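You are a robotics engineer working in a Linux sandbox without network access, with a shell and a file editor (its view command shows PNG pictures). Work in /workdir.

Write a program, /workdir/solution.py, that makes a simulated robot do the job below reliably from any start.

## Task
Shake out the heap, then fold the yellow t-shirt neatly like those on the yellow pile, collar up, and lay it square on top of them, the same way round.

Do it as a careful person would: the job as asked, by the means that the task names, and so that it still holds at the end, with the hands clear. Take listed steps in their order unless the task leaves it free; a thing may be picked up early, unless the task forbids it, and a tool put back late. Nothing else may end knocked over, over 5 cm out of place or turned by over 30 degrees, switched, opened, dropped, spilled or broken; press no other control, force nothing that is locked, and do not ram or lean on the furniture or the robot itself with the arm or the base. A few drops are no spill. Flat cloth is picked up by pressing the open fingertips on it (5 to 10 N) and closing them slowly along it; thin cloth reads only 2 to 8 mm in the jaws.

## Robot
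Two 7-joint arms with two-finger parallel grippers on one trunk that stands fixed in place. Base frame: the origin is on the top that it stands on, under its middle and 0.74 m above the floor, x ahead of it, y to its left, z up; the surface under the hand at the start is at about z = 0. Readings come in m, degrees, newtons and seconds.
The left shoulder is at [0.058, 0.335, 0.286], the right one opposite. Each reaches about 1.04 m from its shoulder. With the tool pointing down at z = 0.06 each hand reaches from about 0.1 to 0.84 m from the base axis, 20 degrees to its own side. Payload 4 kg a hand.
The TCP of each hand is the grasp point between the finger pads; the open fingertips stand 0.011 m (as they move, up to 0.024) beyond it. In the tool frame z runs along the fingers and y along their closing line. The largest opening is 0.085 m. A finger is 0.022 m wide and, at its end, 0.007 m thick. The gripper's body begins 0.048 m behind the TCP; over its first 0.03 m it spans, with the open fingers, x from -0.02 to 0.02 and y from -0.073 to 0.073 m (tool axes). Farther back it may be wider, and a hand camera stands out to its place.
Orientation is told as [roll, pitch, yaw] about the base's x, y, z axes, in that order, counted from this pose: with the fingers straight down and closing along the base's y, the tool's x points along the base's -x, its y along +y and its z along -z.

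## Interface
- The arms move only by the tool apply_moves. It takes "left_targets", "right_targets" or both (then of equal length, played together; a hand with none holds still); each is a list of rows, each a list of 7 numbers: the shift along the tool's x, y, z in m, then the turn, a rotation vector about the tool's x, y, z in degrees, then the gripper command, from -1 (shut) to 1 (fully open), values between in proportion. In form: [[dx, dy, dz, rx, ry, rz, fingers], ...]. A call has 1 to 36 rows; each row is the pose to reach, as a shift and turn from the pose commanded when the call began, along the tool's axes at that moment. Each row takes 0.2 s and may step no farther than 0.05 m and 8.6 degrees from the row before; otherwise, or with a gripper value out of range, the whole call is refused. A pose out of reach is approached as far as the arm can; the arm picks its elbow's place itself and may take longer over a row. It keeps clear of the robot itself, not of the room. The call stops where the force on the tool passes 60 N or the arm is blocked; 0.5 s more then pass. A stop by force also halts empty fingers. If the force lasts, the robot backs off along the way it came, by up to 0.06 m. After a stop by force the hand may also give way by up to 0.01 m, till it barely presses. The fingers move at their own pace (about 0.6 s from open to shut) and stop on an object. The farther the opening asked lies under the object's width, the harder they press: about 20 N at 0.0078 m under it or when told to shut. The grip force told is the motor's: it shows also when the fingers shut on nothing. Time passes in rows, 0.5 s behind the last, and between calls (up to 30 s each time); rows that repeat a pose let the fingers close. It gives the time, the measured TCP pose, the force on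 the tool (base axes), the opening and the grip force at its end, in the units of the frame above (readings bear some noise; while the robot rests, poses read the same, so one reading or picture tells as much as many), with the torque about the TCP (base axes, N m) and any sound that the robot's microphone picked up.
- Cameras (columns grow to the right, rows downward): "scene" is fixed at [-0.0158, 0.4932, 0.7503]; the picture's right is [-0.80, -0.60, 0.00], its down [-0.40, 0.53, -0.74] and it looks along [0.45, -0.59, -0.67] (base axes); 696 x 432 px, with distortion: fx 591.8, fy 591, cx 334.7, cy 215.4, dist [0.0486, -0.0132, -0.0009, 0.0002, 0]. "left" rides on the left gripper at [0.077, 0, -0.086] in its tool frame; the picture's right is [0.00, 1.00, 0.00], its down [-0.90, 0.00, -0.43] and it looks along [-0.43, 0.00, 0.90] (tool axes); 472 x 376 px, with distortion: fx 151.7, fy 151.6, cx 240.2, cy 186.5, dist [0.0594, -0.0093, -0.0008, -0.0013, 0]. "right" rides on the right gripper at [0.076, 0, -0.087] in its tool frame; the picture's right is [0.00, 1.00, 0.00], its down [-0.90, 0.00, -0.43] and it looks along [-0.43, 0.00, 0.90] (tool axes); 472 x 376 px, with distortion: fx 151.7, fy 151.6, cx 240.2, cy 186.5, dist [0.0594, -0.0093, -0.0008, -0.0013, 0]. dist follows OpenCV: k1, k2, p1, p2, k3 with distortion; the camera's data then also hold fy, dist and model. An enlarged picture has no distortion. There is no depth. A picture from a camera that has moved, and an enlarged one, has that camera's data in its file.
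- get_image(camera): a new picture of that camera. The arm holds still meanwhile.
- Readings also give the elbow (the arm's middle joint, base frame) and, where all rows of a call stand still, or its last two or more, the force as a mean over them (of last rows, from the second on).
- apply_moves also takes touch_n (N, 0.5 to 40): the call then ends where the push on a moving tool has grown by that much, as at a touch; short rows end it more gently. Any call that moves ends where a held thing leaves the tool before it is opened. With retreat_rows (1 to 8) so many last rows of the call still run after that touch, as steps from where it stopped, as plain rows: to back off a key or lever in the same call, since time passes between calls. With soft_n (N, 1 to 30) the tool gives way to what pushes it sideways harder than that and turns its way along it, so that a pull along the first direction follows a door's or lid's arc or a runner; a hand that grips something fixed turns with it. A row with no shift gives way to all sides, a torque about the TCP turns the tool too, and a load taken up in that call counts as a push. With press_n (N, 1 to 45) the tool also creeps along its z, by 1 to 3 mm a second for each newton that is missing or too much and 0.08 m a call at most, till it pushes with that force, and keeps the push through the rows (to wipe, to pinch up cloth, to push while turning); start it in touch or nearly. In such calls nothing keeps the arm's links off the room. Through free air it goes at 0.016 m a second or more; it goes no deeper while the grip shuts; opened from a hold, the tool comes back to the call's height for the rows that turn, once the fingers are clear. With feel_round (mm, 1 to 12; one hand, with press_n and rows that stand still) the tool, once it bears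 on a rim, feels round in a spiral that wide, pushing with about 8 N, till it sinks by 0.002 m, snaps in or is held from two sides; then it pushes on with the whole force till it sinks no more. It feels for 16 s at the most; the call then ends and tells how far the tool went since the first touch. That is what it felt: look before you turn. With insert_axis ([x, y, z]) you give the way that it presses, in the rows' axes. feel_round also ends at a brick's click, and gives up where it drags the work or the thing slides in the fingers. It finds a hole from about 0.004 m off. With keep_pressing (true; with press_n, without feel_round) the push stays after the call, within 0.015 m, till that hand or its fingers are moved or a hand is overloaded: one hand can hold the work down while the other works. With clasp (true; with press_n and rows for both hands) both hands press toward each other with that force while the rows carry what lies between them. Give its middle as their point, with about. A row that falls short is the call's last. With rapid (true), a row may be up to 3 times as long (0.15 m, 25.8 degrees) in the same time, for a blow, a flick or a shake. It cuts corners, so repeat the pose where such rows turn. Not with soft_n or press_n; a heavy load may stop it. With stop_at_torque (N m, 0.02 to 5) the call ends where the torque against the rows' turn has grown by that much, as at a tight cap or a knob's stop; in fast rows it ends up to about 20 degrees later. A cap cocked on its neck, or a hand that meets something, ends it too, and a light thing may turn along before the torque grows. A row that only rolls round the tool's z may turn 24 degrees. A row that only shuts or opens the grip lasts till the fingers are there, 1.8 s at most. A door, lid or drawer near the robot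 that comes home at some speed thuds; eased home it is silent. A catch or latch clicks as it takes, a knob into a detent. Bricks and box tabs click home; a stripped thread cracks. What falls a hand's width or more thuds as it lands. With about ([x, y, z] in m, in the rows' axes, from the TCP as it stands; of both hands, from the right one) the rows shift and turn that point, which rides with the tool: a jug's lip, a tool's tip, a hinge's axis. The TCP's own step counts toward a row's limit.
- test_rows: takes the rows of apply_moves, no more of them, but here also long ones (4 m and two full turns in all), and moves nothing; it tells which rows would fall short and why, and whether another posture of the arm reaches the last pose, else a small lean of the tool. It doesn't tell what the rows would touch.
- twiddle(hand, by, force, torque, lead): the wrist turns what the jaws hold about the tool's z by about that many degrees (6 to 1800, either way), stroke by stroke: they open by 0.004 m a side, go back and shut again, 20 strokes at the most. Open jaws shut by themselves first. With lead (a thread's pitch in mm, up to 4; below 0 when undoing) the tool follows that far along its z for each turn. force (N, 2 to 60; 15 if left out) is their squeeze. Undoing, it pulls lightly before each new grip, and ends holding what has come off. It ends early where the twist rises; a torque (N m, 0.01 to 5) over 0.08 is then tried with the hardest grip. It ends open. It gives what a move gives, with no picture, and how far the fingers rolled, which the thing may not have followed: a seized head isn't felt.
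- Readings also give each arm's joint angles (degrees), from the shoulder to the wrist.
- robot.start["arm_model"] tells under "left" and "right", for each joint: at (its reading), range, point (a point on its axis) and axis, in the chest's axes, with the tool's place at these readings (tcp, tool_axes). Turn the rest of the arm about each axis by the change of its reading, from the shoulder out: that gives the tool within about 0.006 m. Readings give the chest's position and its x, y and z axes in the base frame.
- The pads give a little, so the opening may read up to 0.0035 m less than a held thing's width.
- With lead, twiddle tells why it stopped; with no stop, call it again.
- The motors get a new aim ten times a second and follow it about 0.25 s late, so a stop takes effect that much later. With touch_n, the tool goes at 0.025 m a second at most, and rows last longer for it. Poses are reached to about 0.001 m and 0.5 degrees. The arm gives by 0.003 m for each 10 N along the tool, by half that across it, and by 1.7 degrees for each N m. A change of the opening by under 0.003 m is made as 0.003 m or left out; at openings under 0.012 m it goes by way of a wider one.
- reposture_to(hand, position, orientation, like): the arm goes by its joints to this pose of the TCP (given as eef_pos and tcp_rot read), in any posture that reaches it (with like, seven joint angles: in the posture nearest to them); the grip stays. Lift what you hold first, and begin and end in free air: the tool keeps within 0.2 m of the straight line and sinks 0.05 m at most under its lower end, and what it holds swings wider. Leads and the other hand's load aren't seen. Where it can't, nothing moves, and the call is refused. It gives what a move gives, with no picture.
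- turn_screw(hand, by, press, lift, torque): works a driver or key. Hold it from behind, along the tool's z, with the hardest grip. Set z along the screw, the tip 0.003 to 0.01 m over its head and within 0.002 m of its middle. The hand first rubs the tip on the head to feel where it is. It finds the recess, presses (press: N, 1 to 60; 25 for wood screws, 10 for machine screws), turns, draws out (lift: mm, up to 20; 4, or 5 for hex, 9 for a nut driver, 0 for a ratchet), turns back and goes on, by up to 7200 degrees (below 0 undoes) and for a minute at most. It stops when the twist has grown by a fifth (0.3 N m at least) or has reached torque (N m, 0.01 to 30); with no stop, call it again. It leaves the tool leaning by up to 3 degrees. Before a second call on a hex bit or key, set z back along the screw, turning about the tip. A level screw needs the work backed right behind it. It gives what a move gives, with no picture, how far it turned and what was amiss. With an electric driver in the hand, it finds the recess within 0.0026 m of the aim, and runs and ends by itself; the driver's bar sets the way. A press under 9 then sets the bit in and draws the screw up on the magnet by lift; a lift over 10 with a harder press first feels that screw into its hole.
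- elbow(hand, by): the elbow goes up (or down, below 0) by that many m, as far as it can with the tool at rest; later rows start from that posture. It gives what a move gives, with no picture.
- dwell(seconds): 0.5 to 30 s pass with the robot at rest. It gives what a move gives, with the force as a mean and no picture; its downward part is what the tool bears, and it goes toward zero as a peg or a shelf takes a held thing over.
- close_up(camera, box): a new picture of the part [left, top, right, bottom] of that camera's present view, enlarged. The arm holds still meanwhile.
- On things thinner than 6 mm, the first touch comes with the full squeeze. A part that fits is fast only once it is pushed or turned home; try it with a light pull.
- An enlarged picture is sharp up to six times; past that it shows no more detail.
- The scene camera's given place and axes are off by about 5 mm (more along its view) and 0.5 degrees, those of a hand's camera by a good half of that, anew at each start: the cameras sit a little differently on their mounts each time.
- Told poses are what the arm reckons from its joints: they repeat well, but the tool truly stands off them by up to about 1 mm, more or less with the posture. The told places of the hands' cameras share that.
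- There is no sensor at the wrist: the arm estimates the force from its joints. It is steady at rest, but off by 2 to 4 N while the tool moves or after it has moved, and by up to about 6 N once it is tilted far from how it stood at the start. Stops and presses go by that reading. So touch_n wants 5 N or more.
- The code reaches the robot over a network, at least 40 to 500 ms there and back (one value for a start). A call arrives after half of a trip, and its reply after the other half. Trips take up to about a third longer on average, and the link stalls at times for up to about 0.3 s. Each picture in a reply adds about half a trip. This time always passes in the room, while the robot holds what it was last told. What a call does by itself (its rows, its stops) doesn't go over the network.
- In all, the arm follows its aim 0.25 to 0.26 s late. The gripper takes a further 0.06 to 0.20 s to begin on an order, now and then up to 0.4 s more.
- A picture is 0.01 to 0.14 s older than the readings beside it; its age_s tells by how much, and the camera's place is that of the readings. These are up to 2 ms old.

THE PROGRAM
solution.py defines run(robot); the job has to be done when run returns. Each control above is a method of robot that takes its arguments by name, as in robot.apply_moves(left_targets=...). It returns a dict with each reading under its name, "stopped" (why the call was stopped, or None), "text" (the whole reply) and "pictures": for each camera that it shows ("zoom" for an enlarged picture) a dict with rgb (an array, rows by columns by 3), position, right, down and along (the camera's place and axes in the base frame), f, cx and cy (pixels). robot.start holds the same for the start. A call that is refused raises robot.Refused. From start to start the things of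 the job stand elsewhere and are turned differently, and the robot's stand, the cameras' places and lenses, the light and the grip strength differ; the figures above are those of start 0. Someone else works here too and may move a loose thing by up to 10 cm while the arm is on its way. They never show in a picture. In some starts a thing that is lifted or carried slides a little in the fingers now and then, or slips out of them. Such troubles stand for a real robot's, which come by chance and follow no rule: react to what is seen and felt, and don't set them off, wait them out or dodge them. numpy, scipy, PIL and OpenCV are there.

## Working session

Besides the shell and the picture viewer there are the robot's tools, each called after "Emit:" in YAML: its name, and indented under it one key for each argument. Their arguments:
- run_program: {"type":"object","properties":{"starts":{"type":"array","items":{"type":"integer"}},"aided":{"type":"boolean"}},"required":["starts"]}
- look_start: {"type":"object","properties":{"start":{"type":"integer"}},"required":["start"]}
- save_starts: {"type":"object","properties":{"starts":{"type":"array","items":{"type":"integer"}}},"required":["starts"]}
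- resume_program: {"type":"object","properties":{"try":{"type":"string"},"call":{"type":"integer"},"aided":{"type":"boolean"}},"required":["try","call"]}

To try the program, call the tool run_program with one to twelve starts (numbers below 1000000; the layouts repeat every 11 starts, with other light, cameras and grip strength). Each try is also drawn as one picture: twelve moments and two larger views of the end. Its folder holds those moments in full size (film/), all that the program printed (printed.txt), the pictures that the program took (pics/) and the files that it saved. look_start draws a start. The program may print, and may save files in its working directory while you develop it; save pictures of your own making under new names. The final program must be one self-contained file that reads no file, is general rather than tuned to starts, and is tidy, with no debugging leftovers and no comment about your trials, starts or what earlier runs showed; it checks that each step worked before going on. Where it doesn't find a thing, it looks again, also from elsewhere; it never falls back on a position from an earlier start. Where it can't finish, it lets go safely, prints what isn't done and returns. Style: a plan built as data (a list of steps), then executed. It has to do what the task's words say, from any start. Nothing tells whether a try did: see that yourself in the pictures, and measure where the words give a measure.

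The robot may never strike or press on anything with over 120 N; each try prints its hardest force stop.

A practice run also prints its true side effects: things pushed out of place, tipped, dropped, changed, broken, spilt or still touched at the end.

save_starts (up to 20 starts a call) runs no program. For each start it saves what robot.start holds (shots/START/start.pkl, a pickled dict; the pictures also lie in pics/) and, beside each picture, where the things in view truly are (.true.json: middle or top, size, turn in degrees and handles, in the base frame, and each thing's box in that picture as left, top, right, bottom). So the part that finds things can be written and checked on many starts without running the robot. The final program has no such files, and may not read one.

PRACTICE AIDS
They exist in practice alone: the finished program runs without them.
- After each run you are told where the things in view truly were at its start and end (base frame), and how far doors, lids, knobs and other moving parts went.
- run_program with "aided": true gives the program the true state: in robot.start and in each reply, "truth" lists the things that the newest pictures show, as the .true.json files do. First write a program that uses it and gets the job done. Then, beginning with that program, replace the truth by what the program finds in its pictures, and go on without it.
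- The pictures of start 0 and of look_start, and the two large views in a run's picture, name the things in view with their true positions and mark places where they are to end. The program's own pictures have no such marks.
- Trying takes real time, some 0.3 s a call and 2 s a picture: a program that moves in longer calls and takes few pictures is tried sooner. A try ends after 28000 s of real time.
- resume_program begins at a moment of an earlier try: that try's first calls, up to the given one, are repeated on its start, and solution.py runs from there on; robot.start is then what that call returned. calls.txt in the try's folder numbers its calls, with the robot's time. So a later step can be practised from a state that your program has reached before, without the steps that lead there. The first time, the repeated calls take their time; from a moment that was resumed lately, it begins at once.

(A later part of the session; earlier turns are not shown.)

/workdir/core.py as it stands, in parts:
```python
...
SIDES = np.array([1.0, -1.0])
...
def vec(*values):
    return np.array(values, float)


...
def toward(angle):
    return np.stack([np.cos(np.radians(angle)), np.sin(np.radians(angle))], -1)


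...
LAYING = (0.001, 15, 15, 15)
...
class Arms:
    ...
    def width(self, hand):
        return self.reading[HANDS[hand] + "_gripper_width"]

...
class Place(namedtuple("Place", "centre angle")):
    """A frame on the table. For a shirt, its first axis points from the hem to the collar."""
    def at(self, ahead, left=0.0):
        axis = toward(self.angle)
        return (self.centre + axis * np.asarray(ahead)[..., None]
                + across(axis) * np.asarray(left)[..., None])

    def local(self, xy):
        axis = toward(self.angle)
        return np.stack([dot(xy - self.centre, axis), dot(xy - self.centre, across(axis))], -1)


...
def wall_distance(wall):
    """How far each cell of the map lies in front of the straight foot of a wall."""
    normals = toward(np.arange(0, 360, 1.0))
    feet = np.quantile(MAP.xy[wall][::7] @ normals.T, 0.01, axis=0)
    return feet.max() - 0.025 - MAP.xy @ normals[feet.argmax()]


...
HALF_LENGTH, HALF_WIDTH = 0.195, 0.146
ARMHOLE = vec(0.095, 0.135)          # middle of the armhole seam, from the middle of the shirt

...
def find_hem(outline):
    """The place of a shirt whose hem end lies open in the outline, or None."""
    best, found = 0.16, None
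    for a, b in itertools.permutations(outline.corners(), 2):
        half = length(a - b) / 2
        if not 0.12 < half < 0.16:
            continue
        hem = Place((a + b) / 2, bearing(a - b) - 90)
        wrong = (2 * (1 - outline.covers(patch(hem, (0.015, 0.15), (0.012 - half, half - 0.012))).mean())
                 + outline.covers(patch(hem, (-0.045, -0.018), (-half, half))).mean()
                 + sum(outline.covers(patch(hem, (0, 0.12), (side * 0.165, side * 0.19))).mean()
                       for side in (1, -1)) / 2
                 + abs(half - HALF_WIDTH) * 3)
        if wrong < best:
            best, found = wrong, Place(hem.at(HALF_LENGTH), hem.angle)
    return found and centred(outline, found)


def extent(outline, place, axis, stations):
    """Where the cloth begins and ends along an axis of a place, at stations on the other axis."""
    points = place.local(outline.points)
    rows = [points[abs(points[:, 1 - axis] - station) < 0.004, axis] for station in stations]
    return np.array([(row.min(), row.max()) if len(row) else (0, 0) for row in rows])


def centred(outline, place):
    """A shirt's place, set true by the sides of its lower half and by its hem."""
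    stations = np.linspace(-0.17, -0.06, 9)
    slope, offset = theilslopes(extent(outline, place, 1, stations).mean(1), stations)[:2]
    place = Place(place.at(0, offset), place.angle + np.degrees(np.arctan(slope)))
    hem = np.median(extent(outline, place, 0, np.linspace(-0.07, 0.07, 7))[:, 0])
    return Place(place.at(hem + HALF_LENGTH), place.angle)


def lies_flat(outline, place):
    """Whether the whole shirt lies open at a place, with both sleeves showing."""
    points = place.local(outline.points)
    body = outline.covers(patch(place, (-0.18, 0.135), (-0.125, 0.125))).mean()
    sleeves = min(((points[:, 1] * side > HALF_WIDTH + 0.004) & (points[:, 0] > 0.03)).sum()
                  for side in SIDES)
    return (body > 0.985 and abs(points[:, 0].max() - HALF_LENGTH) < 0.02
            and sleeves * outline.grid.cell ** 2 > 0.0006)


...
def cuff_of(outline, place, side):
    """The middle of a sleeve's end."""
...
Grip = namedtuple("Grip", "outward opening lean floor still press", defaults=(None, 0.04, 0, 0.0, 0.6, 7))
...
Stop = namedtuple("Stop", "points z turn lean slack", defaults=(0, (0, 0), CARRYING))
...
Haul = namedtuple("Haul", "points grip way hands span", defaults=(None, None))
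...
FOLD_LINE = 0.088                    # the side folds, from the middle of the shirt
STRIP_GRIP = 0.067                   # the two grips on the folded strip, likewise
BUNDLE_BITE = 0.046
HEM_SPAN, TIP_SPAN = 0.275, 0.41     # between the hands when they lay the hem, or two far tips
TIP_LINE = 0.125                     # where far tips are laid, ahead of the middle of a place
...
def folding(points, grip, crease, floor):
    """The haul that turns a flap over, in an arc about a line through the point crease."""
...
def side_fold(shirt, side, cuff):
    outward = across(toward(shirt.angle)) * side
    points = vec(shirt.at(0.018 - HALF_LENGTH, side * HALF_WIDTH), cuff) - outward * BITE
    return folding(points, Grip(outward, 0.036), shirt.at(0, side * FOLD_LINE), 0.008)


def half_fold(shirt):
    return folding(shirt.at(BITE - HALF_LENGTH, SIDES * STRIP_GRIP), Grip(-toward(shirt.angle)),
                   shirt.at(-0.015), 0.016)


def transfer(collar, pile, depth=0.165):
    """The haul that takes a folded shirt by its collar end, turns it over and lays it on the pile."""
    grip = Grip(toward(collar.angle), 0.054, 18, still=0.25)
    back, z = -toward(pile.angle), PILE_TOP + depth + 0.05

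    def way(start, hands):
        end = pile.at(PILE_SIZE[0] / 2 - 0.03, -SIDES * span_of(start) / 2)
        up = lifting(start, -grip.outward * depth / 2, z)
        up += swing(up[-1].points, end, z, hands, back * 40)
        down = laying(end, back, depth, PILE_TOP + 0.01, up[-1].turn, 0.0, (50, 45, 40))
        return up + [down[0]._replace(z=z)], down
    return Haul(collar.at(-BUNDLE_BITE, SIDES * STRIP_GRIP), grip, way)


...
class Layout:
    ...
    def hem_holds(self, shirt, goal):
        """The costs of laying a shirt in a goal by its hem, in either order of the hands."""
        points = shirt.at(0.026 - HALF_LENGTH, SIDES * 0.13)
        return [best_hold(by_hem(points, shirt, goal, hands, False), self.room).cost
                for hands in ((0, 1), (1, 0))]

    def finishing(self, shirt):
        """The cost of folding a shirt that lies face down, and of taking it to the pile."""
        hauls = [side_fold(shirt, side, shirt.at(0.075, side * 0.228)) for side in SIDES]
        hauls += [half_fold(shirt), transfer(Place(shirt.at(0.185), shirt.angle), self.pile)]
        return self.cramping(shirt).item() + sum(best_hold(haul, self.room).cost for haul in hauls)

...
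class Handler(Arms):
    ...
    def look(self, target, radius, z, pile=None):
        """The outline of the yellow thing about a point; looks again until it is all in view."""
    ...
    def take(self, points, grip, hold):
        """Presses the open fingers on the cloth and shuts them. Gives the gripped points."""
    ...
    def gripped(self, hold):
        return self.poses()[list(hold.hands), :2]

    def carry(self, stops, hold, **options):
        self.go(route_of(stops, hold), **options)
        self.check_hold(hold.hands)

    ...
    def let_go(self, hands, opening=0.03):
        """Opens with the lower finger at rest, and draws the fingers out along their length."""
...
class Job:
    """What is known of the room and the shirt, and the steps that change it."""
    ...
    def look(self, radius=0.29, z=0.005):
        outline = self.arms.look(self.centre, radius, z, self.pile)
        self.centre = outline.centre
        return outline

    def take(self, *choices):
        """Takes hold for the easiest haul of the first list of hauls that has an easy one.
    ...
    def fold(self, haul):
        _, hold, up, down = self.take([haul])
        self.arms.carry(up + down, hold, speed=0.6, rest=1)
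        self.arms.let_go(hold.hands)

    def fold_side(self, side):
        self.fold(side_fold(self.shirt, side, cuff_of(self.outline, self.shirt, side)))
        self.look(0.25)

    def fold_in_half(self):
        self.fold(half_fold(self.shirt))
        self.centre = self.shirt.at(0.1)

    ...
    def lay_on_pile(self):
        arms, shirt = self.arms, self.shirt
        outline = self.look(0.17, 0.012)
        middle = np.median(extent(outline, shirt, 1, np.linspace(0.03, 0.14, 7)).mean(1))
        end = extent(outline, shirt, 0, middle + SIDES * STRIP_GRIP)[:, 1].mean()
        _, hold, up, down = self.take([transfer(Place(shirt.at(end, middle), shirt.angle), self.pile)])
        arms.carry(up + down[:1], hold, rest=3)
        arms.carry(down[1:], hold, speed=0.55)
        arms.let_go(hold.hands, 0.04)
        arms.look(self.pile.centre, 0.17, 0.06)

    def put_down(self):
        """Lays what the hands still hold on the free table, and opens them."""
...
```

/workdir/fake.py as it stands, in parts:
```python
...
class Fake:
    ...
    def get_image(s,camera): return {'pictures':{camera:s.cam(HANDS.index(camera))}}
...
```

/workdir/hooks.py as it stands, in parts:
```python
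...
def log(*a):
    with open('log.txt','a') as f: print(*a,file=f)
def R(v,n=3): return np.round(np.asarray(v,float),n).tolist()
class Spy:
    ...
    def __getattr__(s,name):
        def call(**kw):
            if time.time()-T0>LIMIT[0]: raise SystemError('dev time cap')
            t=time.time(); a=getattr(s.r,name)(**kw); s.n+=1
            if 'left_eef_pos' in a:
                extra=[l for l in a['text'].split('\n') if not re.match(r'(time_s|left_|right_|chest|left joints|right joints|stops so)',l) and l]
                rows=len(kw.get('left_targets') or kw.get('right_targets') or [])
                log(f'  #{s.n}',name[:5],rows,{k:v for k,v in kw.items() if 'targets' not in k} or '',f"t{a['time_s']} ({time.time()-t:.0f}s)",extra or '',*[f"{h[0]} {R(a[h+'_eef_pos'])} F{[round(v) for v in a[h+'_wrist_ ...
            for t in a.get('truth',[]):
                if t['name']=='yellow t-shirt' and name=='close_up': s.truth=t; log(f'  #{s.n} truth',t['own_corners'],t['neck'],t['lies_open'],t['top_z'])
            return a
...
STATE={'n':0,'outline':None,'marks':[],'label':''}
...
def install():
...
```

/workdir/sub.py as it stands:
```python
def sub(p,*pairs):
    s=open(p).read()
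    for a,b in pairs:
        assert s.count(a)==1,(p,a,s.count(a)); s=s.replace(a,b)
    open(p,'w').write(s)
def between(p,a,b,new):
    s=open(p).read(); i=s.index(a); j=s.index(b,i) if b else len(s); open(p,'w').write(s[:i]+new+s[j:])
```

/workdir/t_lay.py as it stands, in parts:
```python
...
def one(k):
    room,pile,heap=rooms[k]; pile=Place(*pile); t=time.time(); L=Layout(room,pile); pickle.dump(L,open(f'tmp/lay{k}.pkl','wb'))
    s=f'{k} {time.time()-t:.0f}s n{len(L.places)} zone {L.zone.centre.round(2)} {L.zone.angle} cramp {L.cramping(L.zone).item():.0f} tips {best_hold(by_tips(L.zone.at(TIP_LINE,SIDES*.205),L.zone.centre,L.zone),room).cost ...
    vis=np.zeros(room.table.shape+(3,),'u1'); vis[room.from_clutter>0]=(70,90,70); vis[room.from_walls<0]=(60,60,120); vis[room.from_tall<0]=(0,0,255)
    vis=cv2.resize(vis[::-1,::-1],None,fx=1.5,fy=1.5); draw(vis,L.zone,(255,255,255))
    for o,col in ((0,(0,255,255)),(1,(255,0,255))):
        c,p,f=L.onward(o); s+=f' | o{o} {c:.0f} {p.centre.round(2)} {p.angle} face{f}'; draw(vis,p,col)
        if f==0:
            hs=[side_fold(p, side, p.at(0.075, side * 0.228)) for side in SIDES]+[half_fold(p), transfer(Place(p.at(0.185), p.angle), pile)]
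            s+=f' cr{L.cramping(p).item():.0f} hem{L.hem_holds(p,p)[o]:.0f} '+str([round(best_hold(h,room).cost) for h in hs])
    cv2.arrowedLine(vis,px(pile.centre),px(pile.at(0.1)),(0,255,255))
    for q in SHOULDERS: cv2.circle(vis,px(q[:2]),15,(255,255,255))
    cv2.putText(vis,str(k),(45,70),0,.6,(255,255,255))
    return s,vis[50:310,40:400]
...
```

View /workdir/tmp/m.png

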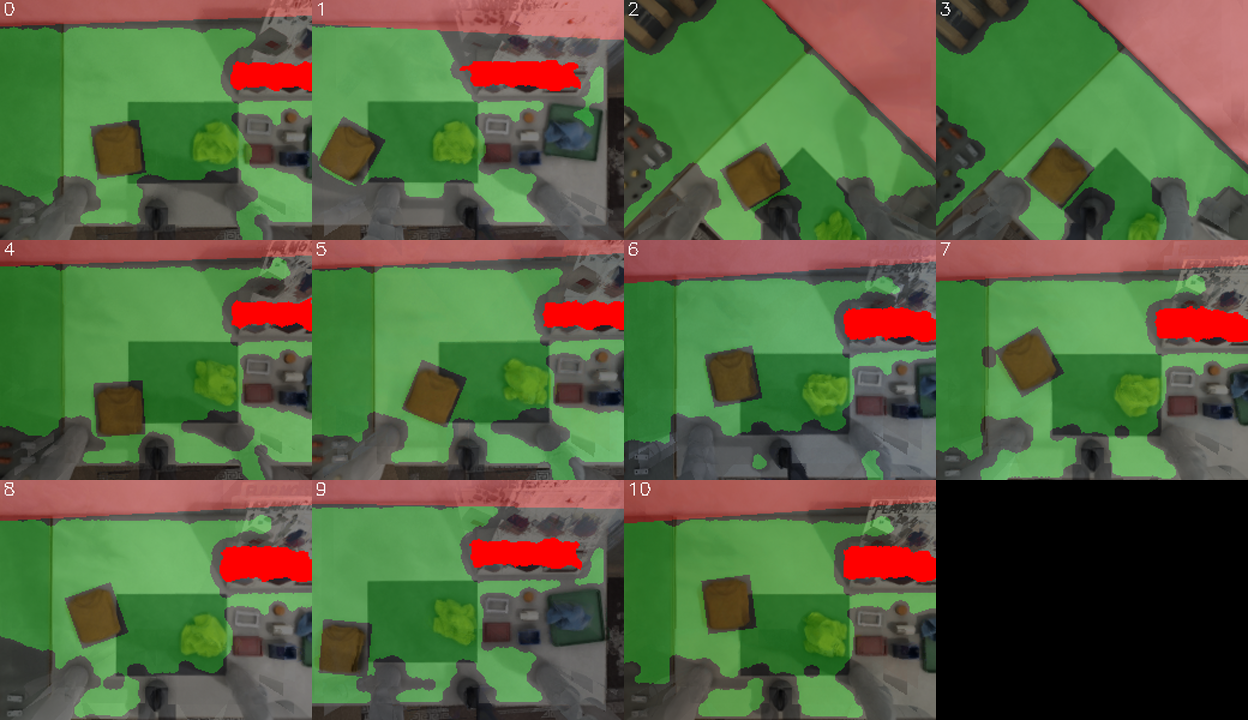

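```bash
cd /workdir; export OMP_NUM_THREADS=1 OPENBLAS_NUM_THREADS=1; python3 - <<'E'
from sub import *
sub('src/d_room.py',("feet.max() - 0.025","feet.max() - 0.037"))
between('src/e_cloth.py','def centred(','def lies_flat','''def centred(outline, place, stations):
    """A shirt's place, set true by its sides at stations along it, and by its hem."""
    slope, offset = theilslopes(extent(outline, place, 1, stations).mean(1), stations)[:2]
    place = Place(place.at(0, offset), place.angle + np.degrees(np.arctan(slope)))
    hem = np.median(extent(outline, place, 0, np.linspace(-0.07, 0.07, 7))[:, 0])
    return Place(place.at(hem + HALF_LENGTH), place.angle)


def strip_ends(outline, place):
    """Where a folded strip begins and ends, under each of the two hands that take it."""
    return np.median([extent(outline, place, 0, SIDES * (STRIP_GRIP + off))
                      for off in (-0.006, 0, 0.006)], 0).T


''')
sub('src/e_cloth.py',("return found and centred(outline, found)","return found and centred(outline, found, np.linspace(-0.17, -0.06, 9))"),
 ("ARMHOLE = vec(","STRIP_GRIP = 0.067                   # the two grips on the folded strip, from its middle\nARMHOLE = vec("))
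sub('src/f_haul.py',("STRIP_GRIP = 0.067                   # the two grips on the folded strip, likewise\n",""))
between('src/f_haul.py','def half_fold','def transfer','''def half_fold(strip, hem=-HALF_LENGTH, shoulders=0.17):
    """The haul that lays the hem just short of the shoulders."""
    points = strip.at(hem + vec(0.022, 0.022), SIDES * STRIP_GRIP)
    crease = strip.at(np.mean(hem + shoulders - SHORTFALL) / 2)
    return folding(points, Grip(-toward(strip.angle), 0.033), crease, 0.016)


''')
sub('src/f_haul.py',("BUNDLE_BITE = 0.046\n","SHORTFALL = 0.02                     # of the hem from the shoulders, so that both can be taken\nBUNDLE_BITE = 0.046\n"),
 ('''def transfer(collar, pile, depth=0.165):''','''def transfer(strip, pile, shoulders=0.17, depth=0.165):'''),
 ("grip = Grip(toward(collar.angle), 0.054, 18, still=0.25)","grip = Grip(toward(strip.angle), 0.054, 18, still=0.25)"),
 ("Haul(collar.at(-BUNDLE_BITE, SIDES * STRIP_GRIP), grip, way)","Haul(strip.at(shoulders - BUNDLE_BITE, SIDES * STRIP_GRIP), grip, way)"))
sub('src/g_layout.py',("transfer(Place(shirt.at(0.185), shirt.angle), self.pile)","transfer(shirt, self.pile)"),("shirt.at(0.026 - HALF_LENGTH","shirt.at(0.017 - HALF_LENGTH"),("shirt.at(0.075, side * 0.228)","shirt.at(0.085, side * 0.2)"))
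sub('src/i_job.py',("""        self.fold(side_fold(self.shirt, side, cuff_of(self.outline, self.shirt, side)))
        self.look(0.25)
""","""        self.fold(side_fold(self.shirt, side, cuff_of(self.outline, self.shirt, side)))
        self.outline = self.look(0.25)
"""),("""        self.fold(half_fold(self.shirt))
""","""        self.shirt = centred(self.outline, self.shirt, np.linspace(-0.18, 0.12, 16))
        self.fold(half_fold(self.shirt, *strip_ends(self.outline, self.shirt)))
"""),("""        middle = np.median(extent(outline, shirt, 1, np.linspace(0.03, 0.14, 7)).mean(1))
        end = extent(outline, shirt, 0, middle + SIDES * STRIP_GRIP)[:, 1].mean()
        _, hold, up, down = self.take([transfer(Place(shirt.at(end, middle), shirt.angle), self.pile)])
""","""        _, hold, up, down = self.take([transfer(shirt, self.pile, strip_ends(outline, shirt)[1])])
"""),("outline = self.look(0.17, 0.012)","outline = self.look(0.17, 0.005)"))
sub('t_lay.py',("transfer(Place(p.at(0.185), p.angle), pile)","transfer(p, pile)"))
E
./build.sh; cat > e2.py <<'E'
import sys; sys.path.insert(0,'/workdir')
import core, hooks, traceback
hooks.install(); hooks.LIMIT[0]=42*60
from core import *
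from hooks import log, STATE, R
# outer finger inside the shoulder edge, inner finger inside the hem, lean, still, press
V={'1':(-.006,.018,8,.8,7),'2':(.006,.018,7,.6,7),'3':(-.008,.025,18,.25,7),'4':(-.004,.02,12,1.,11)}
def lay_on_pile(job):
    arms,shirt=job.arms,job.shirt; k=hooks.START-110
    for n in range(4):
        v='1234'[(k+n)%4]; o,i,lean,still,press=V[v]
        outline=job.look(.17,.005); sh=strip_ends(outline,shirt)[1]; t=arms.robot.truth
        log('PRE',STATE['n'],R(sh),'hem',R(shirt.local(np.array(t['own_corners'])[:2,:2])),'neck',R(shirt.local(vec(*t['neck'][:2]))),'fold',R(strip_ends(outline,shirt)[0]))
        bite=core.SHORTFALL+i; h=transfer(shirt,job.pile,sh)
        h=h._replace(points=shirt.at(sh-bite,SIDES*STRIP_GRIP),grip=Grip(h.grip.outward,bite-o,lean,0.,still,press))
        try: _,hold,up,down=job.take([h])
        except Trouble as e:
            log('TRY',v,core.SHORTFALL,n,'FAIL',e); job.put_down(); continue
        w=[arms.width(0),arms.width(1)]; p=arms.gripped(hold)
        arms.carry([Stop(p-h.grip.outward*.015,.05)],hold)
        a=arms.robot.get_image(camera='scene'); t=[t for t in a['truth'] if t['name']=='yellow t-shirt'][0]
        log('TRY',v,core.SHORTFALL,n,w,'neck z',t['neck'][2],'hem z',[c[2] for c in t['own_corners'][:2]])
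        if t['neck'][2]>.025 and (k%2==0 or n>0) or n==3: break
        arms.carry([Stop(p,.012,0,-h.grip.outward*30,LAYING)],hold); arms.let_go(hold.hands,.04)
    arms.carry(up + down[:1], hold, rest=3); arms.robot.get_image(camera='scene')
    arms.carry(down[1:], hold, speed=0.55); arms.robot.get_image(camera='scene')
    arms.let_go(hold.hands, 0.04)
    arms.look(job.pile.centre, 0.17, 0.06)
Job.lay_on_pile=lay_on_pile
def run(robot):
    core.SHORTFALL=[.014,.024][(hooks.START-110)//4%2]
    try: core.run(hooks.Spy(robot))
    except Exception as e: hooks.log(traceback.format_exc()); print('CRASH',repr(e)[:80])
E
python3 t_lay.py; bash fk.sh
```

```text
0 15s n18 zone [ 0.48 -0.02] 30 cramp 7 tips 6 | o0 44 [0.53 0.02] 270 face0 cr4 hem7 [51, 2, 12, 5] | o1 63 [0.53 0.02] 270 face0 cr4 hem26 [51, 2, 12, 5]
1 17s n18 zone [0.37 0.18] 135 cramp 11 tips 2 | o0 226 [0.46 0.26] 120 face0 cr12 hem89 [7, 55, 16, 47] | o1 109 [0.34 0.18] 150 face0 cr26 hem15 [2, 11, 29, 25]
2 20s n18 zone [0.47 0.16] 315 cramp 0 tips 2 | o0 38 [0.49 0.12] 105 face0 cr0 hem22 [3, 1, 6, 7] | o1 26 [0.49 0.12] 105 face0 cr0 hem10 [3, 1, 6, 7]
3 19s n18 zone [0.49 0.14] 300 cramp 0 tips 3 | o0 85 [0.47 0.13] 285 face0 cr0 hem5 [22, 4, 6, 58] | o1 39 [0.48 0.07] 135 face0 cr2 hem12 [2, 13, 7, 3]
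4 17s n18 zone [ 0.47 -0.01] 180 cramp 0 tips 5 | o0 62 [0.46 0.03] 270 face0 cr0 hem6 [2, 1, 8, 45] | o1 46 [ 0.4  -0.05] 240 face0 cr0 hem4 [3, 1, 5, 33]
5 18s n18 zone [0.46 0.37] 345 cramp 0 tips 6 | o0 85 [0.52 0.02] 270 face0 cr4 hem6 [35, 4, 12, 53] | o1 62 [ 0.49 -0.07] 180 face0 cr3 hem8 [20, 9, 11, 23]
6 19s n18 zone [ 0.39 -0.09] 120 cramp 42 tips 2 | o0 187 [ 0.31 -0.1 ] 75 face0 cr47 hem53 [22, 32, 27, 8] | o1 77 [ 0.35 -0.09] 210 face0 cr18 hem2 [34, 4, 15, 33]
7 19s n18 zone [ 0.36 -0.02] 195 cramp 8 tips 7 | o0 78 [ 0.3  -0.06] 255 face0 cr8 hem9 [3, 6, 16, 39] | o1 58 [ 0.35 -0.05] 120 face0 cr11 hem7 [3, 6, 10, 23]
8 17s n18 zone [ 0.43 -0.05] 285 cramp 5 tips 7 | o0 89 [ 0.48 -0.01] 90 face0 cr14 hem15 [1, 56, 30, 11] | o1 60 [ 0.36 -0.04] 120 face0 cr23 hem8 [3, 6, 11, 12]
9 17s n18 zone [0.33 0.2 ] 150 cramp 1 tips 1 | o0 153 [0.42 0.24] 105 face0 cr0 hem21 [15, 5, 19, 92] | o1 127 [0.43 0.26] 165 face0 cr0 hem7 [15, 62, 11, 33]
10 19s n18 zone [ 0.25 -0.1 ] 240 cramp 30 tips 6 | o0 92 [ 0.25 -0.07] 255 face0 cr15 hem9 [3, 30, 21, 34] | o1 94 [ 0.25 -0.07] 255 face0 cr15 hem11 [3, 30, 21, 34]
layout 0 face 0 t 241 lays 5 ok
layout 0 face 1 t 272 lays 6 ok
layout 1 face 0 t 292 lays 6 ok
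  strain 3.0 twist 9 at 1 of 3 [[0.17, 0.01, 0.06, 164.74, 7.09, 28.7], [0.43, -0.07, 0.06, 338.09, 8.78, 27.32]]
layout 1 face 1 t 287 lays 6 ok
layout 2 face 0 t 251 lays 6 ok
layout 2 face 1 t 213 lays 5 ok
layout 3 face 0 t 231 lays 5 Trouble('the arms found no way')
  strain 5.5 bend+ 5 at 4 of 14 [[0.66, -0.06, 0.39, 188.05, 67.1, 44.75], [0.4, -0.13, 0.39, 211.29, -6.71, -27.93]]
  strain 7.3 bend+ 5 at 6 of 20 [[0.66, -0.06, 0.39, 188.66, 65.93, 45.42], [0.4, -0.13, 0.39, 214.38, -7.26, -34.52]]
  strain 6.0 trunk 78 at 16 of 20 [[0.21, 0.18, 0.25, 44.4, 122.51, -32.7], [0.12, 0.08, 0.26, 249.72, -281.44, -28.68]]
  strain 23.6 apartL 23 at 3 of 23 [[0.43, -0.01, 0.1, 7.48, 33.38, -81.4], [0.57, 0.02, 0.1, 332.55, 67.96, -68.25]]
  strain 16.3 floor 108 at 19 of 31 [[0.29, 0.15, 0.26, 88.53, -19.01, 11.02], [0.29, 0.02, 0.26, 224.54, 132.64, 50.61]]
layout 3 face 1 t 184 lays 5 Trouble('the arms found no way')
  strain 5.6 bend+ 5 at 4 of 14 [[0.66, -0.06, 0.39, 17.95, 66.84, 44.53], [0.4, -0.13, 0.39, 211.24, -6.8, -28.06]]
  strain 6.9 bend+ 5 at 6 of 20 [[0.66, -0.06, 0.39, 35.01, 65.78, 44.86], [0.4, -0.13, 0.39, 213.23, -5.92, -34.98]]
  strain 6.8 bend+ 5 at 7 of 25 [[0.65, -0.06, 0.39, 30.67, 67.29, 47.86], [0.41, -0.13, 0.39, 210.53, -3.84, -37.32]]
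layout 4 face 0 t 207 lays 5 Trouble('the arms found no way')
  strain 3.1 near 3 at 11 of 12 [[0.26, -0.16, 0.02, 165.16, 14.46, 9.83], [0.37, -0.23, 0.02, 357.78, 9.38, 21.0]]
  strain 3.7 near 3 at 14 of 15 [[0.26, -0.16, 0.02, 163.66, 16.39, 7.23], [0.37, -0.23, 0.01, 359.03, 10.01, 21.91]]
  strain 6.4 trunk 78 at 14 of 17 [[0.13, 0.22, 0.26, 100.86, -89.38, -14.34], [0.14, 0.08, 0.26, 279.65, 78.09, 9.96]]
  strain 30.8 floor 94 at 21 of 23 [[0.07, 0.22, 0.27, 101.66, -157.6, -86.57], [0.08, 0.08, 0.26, 331.99, 72.69, 2.45]]
layout 4 face 1 t 263 lays 6 ok
layout 5 face 0 t 226 lays 5 ok
  strain 15.8 near 2 at 14 of 18 [[0.27, 0.2, 0.25, 103.12, 108.41, -22.11], [0.23, 0.07, 0.26, 191.96, -230.81, 20.18]]
  strain 4.6 clutter 124 at 19 of 22 [[0.21, 0.23, 0.26, 99.39, 123.4, 33.46], [0.16, 0.1, 0.26, 213.98, -288.99, 139.43]]
layout 5 face 1 t 262 lays 6 ok
  strain 3.0 bend- 6 at 0 of 14 [[0.33, -0.0, 0.01, 265.64, 17.88, -9.64], [0.33, -0.14, 0.01, 250.03, 15.92, -3.45]]
layout 6 face 0 t 360 lays 13 Trouble('the shirt did not come open')
  strain 3.4 tall 134 at 15 of 16 [[0.61, -0.21, 0.0, 6.66, 12.18, -5.61], [0.38, -0.34, 0.01, 224.6, 8.47, 8.68]]
layout 6 face 1 t 166 lays 5 Trouble('the arms found no way')
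  strain 3.4 tall 181 at 19 of 20 [[0.13, -0.25, 0.01, 206.43, -32.7, 12.7], [0.39, -0.31, 0.01, 215.05, -9.25, -25.15]]
  strain 4.7 tall 182 at 24 of 25 [[0.13, -0.25, 0.01, 213.2, -30.18, 16.78], [0.39, -0.31, 0.01, 98.42, -5.09, -17.46]]
layout 7 face 0 t 220 lays 5 ok
layout 7 face 1 t 262 lays 6 ok
layout 8 face 0 t 283 lays 6 ok
layout 8 face 1 t 290 lays 6 ok
layout 9 face 0 t 247 lays 5 ok
layout 9 face 1 t 283 lays 6 ok
layout 10 face 0 t 241 lays 5 ok
  strain 3.6 apartL 19 at 0 of 3 [[0.18, -0.12, 0.03, 116.21, 33.1, 11.96], [0.23, -0.24, 0.02, 110.92, -3.77, -16.09]]
layout 10 face 1 t 283 lays 6 ok
  strain 11.3 apartL 15 at 10 of 11 [[0.15, -0.19, 0.02, 176.45, -3.98, 22.13], [0.28, -0.22, 0.02, 201.59, 67.29, -7.6]]
```

```bash
cd /workdir; export OMP_NUM_THREADS=1 OPENBLAS_NUM_THREADS=1; grep -E '^< next_lay|^> take|^< suits|strain' tmp/fake_3_1.txt | cut -c1-150 | tail -7; echo; grep -E '^< next_lay|^> take|^< suits|strain' tmp/fake_6_0.txt | cut -c1-150 | tail -6; grep -n -E '< (face_of|find_hem)|< look' tmp/fake_6_0.txt | tail -3
```

```text
< next_lay (120.966,P([0.47, 0.13],285),(1,0),True)
> take [[0.548, 0.339], [0.297, 0.273]] ([-0.259, 0.966],0.028,0,0.000,0.600,7) (52.583,(1,0),(375.032,195.032)) 
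  strain 2.1 twist 9 at 11 of 12 [[0.29, 0.29, 0.01, 203.87, -6.51, -4.78], [0.54, 0.35, 0.0, 394.51, 20.33, 17.48]]
  strain 2.1 twist 9 at 0 of 20 [[0.3, 0.28, 0.01, 203.87, -6.51, -4.78], [0.55, 0.34, 0.0, 394.52, 20.33, 17.49]]
  strain 5.6 bend+ 5 at 4 of 14 [[0.66, -0.06, 0.39, 17.95, 66.84, 44.53], [0.4, -0.13, 0.39, 211.24, -6.8, -28.06]]
  strain 6.9 bend+ 5 at 6 of 20 [[0.66, -0.06, 0.39, 35.01, 65.78, 44.86], [0.4, -0.13, 0.39, 213.23, -5.92, -34.98]]
  strain 6.8 bend+ 5 at 7 of 25 [[0.65, -0.06, 0.39, 30.67, 67.29, 47.86], [0.41, -0.13, 0.39, 210.53, -3.84, -37.32]]

< next_lay (77.897,P([0.35, -0.09],210),(1,0),False)
> take [[0.574, -0.112], [0.444, 0.113]] ([0.873, 0.488],0.028,0,0.000,0.600,7) (1.826,(1,0),(119.224,119.224)) 
< next_lay (77.890,P([0.35, -0.09],210),(1,0),False)
< suits False
< next_lay (77.890,P([0.35, -0.09],210),(1,0),False)
> take [[0.574, -0.111], [0.443, 0.114]] ([0.87, 0.492],0.028,0,0.000,0.600,7) (1.816,(1,0),(119.494,119.494)) 
240:< find_hem P([0.353, -0.086],-151)
262:< look O([0.352, -0.089],0.1243,True)
263:< find_hem P([0.353, -0.087],-151)
```

```bash
cd /workdir; ls; wc -l src/*.py
```

```text
__pycache__
build.sh
core.py
dev.py
dev2.py
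dev_main.py
e1.py
e2.py
fake.py
fk.sh
gap.py
geo.py
hemlaid.py
hooks.py
kin.py
last.py
lg.py
old_survey.py
pics
rig0.py
runs
shots
show.py
solution.py
src
start0
strip.py
sub.py
t_arm.py
t_ik.py
t_lay.py
t_map.py
t_tr.py
t_w.py
tmp
tools.py
var.py
   69 src/a_base.py
  354 src/b_arms.py
   93 src/c_see.py
  112 src/d_room.py
  191 src/e_cloth.py
  188 src/f_haul.py
  107 src/g_layout.py
  119 src/h_handle.py
  194 src/i_job.py
 1427 total
```

```bash
cd /workdir; cat e2.py; cat dev_main.py; cat hooks.py; cat build.sh
```

```text
import sys; sys.path.insert(0,'/workdir')
import core, hooks, traceback
hooks.install(); hooks.LIMIT[0]=42*60
from core import *
from hooks import log, STATE, R
# outer finger inside the shoulder edge, inner finger inside the hem, lean, still, press
V={'1':(-.006,.018,8,.8,7),'2':(.006,.018,7,.6,7),'3':(-.008,.025,18,.25,7),'4':(-.004,.02,12,1.,11)}
def lay_on_pile(job):
    arms,shirt=job.arms,job.shirt; k=hooks.START-110
    for n in range(4):
        v='1234'[(k+n)%4]; o,i,lean,still,press=V[v]
        outline=job.look(.17,.005); sh=strip_ends(outline,shirt)[1]; t=arms.robot.truth
        log('PRE',STATE['n'],R(sh),'hem',R(shirt.local(np.array(t['own_corners'])[:2,:2])),'neck',R(shirt.local(vec(*t['neck'][:2]))),'fold',R(strip_ends(outline,shirt)[0]))
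        bite=core.SHORTFALL+i; h=transfer(shirt,job.pile,sh)
        h=h._replace(points=shirt.at(sh-bite,SIDES*STRIP_GRIP),grip=Grip(h.grip.outward,bite-o,lean,0.,still,press))
        try: _,hold,up,down=job.take([h])
        except Trouble as e:
            log('TRY',v,core.SHORTFALL,n,'FAIL',e); job.put_down(); continue
        w=[arms.width(0),arms.width(1)]; p=arms.gripped(hold)
        arms.carry([Stop(p-h.grip.outward*.015,.05)],hold)
        a=arms.robot.get_image(camera='scene'); t=[t for t in a['truth'] if t['name']=='yellow t-shirt'][0]
        log('TRY',v,core.SHORTFALL,n,w,'neck z',t['neck'][2],'hem z',[c[2] for c in t['own_corners'][:2]])
        if t['neck'][2]>.025 and (k%2==0 or n>0) or n==3: break
        arms.carry([Stop(p,.012,0,-h.grip.outward*30,LAYING)],hold); arms.let_go(hold.hands,.04)
    arms.carry(up + down[:1], hold, rest=3); arms.robot.get_image(camera='scene')
    arms.carry(down[1:], hold, speed=0.55); arms.robot.get_image(camera='scene')
    arms.let_go(hold.hands, 0.04)
    arms.look(job.pile.centre, 0.17, 0.06)
Job.lay_on_pile=lay_on_pile
def run(robot):
    core.SHORTFALL=[.014,.024][(hooks.START-110)//4%2]
    try: core.run(hooks.Spy(robot))
    except Exception as e: hooks.log(traceback.format_exc()); print('CRASH',repr(e)[:80])
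import sys; sys.path.insert(0,'/workdir')
import core, hooks, traceback
hooks.install(); hooks.LIMIT[0]=45*60
def run(robot):
    try: core.run(hooks.Spy(robot))
    except Exception as e: hooks.log(traceback.format_exc()); print('CRASH',repr(e)[:80])
"""development logging around core"""
import os,re,time,numpy as np,cv2,pickle
import core
START=int((re.findall(r'start(\d+)',os.getcwd()) or [0])[0])
T0=time.time(); LIMIT=[1e9]
def log(*a):
    with open('log.txt','a') as f: print(*a,file=f)
def R(v,n=3): return np.round(np.asarray(v,float),n).tolist()
class Spy:
    def __init__(s,robot): s.r=robot; s.start=robot.start; s.Refused=robot.Refused; s.n=0; s.truth=None
    def __getattr__(s,name):
        def call(**kw):
            if time.time()-T0>LIMIT[0]: raise SystemError('dev time cap')
            t=time.time(); a=getattr(s.r,name)(**kw); s.n+=1
            if 'left_eef_pos' in a:
                extra=[l for l in a['text'].split('\n') if not re.match(r'(time_s|left_|right_|chest|left joints|right joints|stops so)',l) and l]
                rows=len(kw.get('left_targets') or kw.get('right_targets') or [])
                log(f'  #{s.n}',name[:5],rows,{k:v for k,v in kw.items() if 'targets' not in k} or '',f"t{a['time_s']} ({time.time()-t:.0f}s)",extra or '',*[f"{h[0]} {R(a[h+'_eef_pos'])} F{[round(v) for v in a[h+'_wrist_force']]} w{a[h+'_gripper_width']} J{[round(v) for v in a[h+'_joint angles']]} e{a[h+'_elbow'][2]:.2f} |".replace(', ',',') for h in core.HANDS])
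            for t in a.get('truth',[]):
                if t['name']=='yellow t-shirt' and name=='close_up': s.truth=t; log(f'  #{s.n} truth',t['own_corners'],t['neck'],t['lies_open'],t['top_z'])
            return a
        return call
import functools
from core import *
STATE={'n':0,'outline':None,'marks':[],'label':''}
def draw():
    o=STATE['outline']
    if o is None: return
    g=o.grid; rgb,_=g.view(o.picture,STATE.get('z',0.005)); im=rgb[...,::-1].copy()
    px=lambda xy:tuple(int(round(v)) for v in g.index(np.asarray(xy)[:2])[::-1])
    for xy,col in STATE['marks']: cv2.circle(im,px(xy),3,col,1)
    c=np.round(g.index(o.centre)).astype(int); h=min(150,int(g.half/g.cell)); im=cv2.copyMakeBorder(im,h,h,h,h,0)[c[0]:c[0]+2*h,c[1]:c[1]+2*h]
    im=cv2.resize(np.ascontiguousarray(im[::-1,::-1]),(300,300),interpolation=cv2.INTER_CUBIC)
    t=f"{START}.{STATE['n']} {STATE['label']}"; cv2.putText(im,t,(2,14),0,0.5,(0,0,0),3); cv2.putText(im,t,(2,14),0,0.5,(255,255,255),1)
    cv2.imwrite(f"v{STATE['n']:02d}.png",im)
def fmt(v):
    if isinstance(v,Place): return f'P({R(v.centre)},{v.angle:.0f})'
    if isinstance(v,np.ndarray): return str(R(v))
    if isinstance(v,(tuple,list)): return '('+','.join(map(fmt,v))+')'
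    if isinstance(v,float): return f'{v:.3f}'
    if isinstance(v,Outline): return f'O({R(v.centre)},{v.area:.4f},{v.whole})'
    return str(v)[:40]
def trace(owner,name,before=None,after=None,quiet=False):
    f=getattr(owner,name)
    @functools.wraps(f)
    def g(*a,**k):
        if before: before(*a,**k)
        if not quiet and isinstance(owner,type): log('>',name,*[fmt(v) for v in a[1:]],k or '')
        try: r=f(*a,**k)
        except Exception as e:
            if not getattr(e,'told',0): log('!',name,repr(e)); e.told=1; STATE['label']+=' !'+str(e)[:14]; draw()
            raise
        if after: after(r,*a,**k)
        if not quiet and r is not None: log('<',name,fmt(r))
        return r
    setattr(owner,name,g)
NAMES=np.repeat('far near bend+ bend- twist tw cross apartL apartR trunk floor'.split(),[2,2,2,2,2,2,1,20,20,32,28]).tolist()+(['clutter']*16+['tall']*16+['wall']*16)*2
def install():
    def looked(o,arms,target,radius,z,*a,**k):
        STATE.update(n=STATE['n']+1,outline=o,marks=[],label='',z=z); t=getattr(arms.robot,'truth',None)
        if t: STATE['marks']=[(p,(0,0,255)) for p in t['own_corners'][:2]]+[(p,(0,200,0)) for p in t['own_corners'][2:]]+[(t['neck'],(255,255,255))]
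        draw(); pickle.dump((o.picture,target,radius,z,t),open(f"o{STATE['n']:02d}.pkl",'wb'))
    def taking(arms,points,grip,hold):
        STATE['marks']+=[(p,(255,0,0)) for p in points]
        STATE['label']+=' '+('one' if len(points)==1 else 'tips' if grip.outward is None else 'edge')+f'{hold.cost:.0f}'; draw()
    fit=core.fit_path
    def fit2(aims,straining,stiffness=1.0):
        path,c=fit(aims,straining,stiffness)
        if stiffness==1.0:
            s=strain(path,straining.keywords['room']); k,i=np.unravel_index(s.argmax(),s.shape)
            if s.max()>1.5: log('  strain',round(s.max(),1),NAMES[i],i,'at',k,'of',len(path),R(path[k],2))
        return path,c
    core.fit_path=fit2
    def ran(steps,arms,path):
        if steps<len(path)-1:
            el,ang=arms.joints.along(arms.angles(),path); s=strain(path,arms.room,el)[steps+1]; i=s.argmax()
            log('  drift',steps,'of',len(path)-1,round(s.max(),1),NAMES[i],i,R(ang[steps+1],0))
    trace(Handler,'look',after=looked); trace(Handler,'take',before=taking); trace(Handler,'stretch'); trace(Arms,'clear_run',after=ran,quiet=True)
    for n in ('check_hold',): trace(Handler,n,quiet=True)
    for n in ('follow','go','play'): trace(Arms,n,quiet=True)
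    trace(Job,'put_down'); trace(Job,'take',quiet=True)
    for n in ('find_hem','face_of','as_pile','cuff_of','neckline_contrast'): trace(core,n)
    trace(Layout,'suits'); trace(Layout,'next_lay')
    def surveyed(r,job): pickle.dump((job.arms.room,job.pile,job.centre,job.layout),open('room.pkl','wb')); log('zone',fmt(job.layout.zone))
    trace(Job,'survey',after=surveyed,quiet=True)
    for i,st in enumerate(core.PLAN):
        def act(job,*a,st=st):
            log('== STEP',st.name,'t',job.arms.reading['time_s'])
            try: getattr(job,st.action.__name__)(*a)
            except Exception as e: log('!! STEP',st.name,repr(e)); print('!!',st.name[:12],str(e)[:60]); raise
        core.PLAN[i]=st._replace(action=act)
#!/bin/bash
cd /workdir && cat src/[a-z]_*.py > core.py
```

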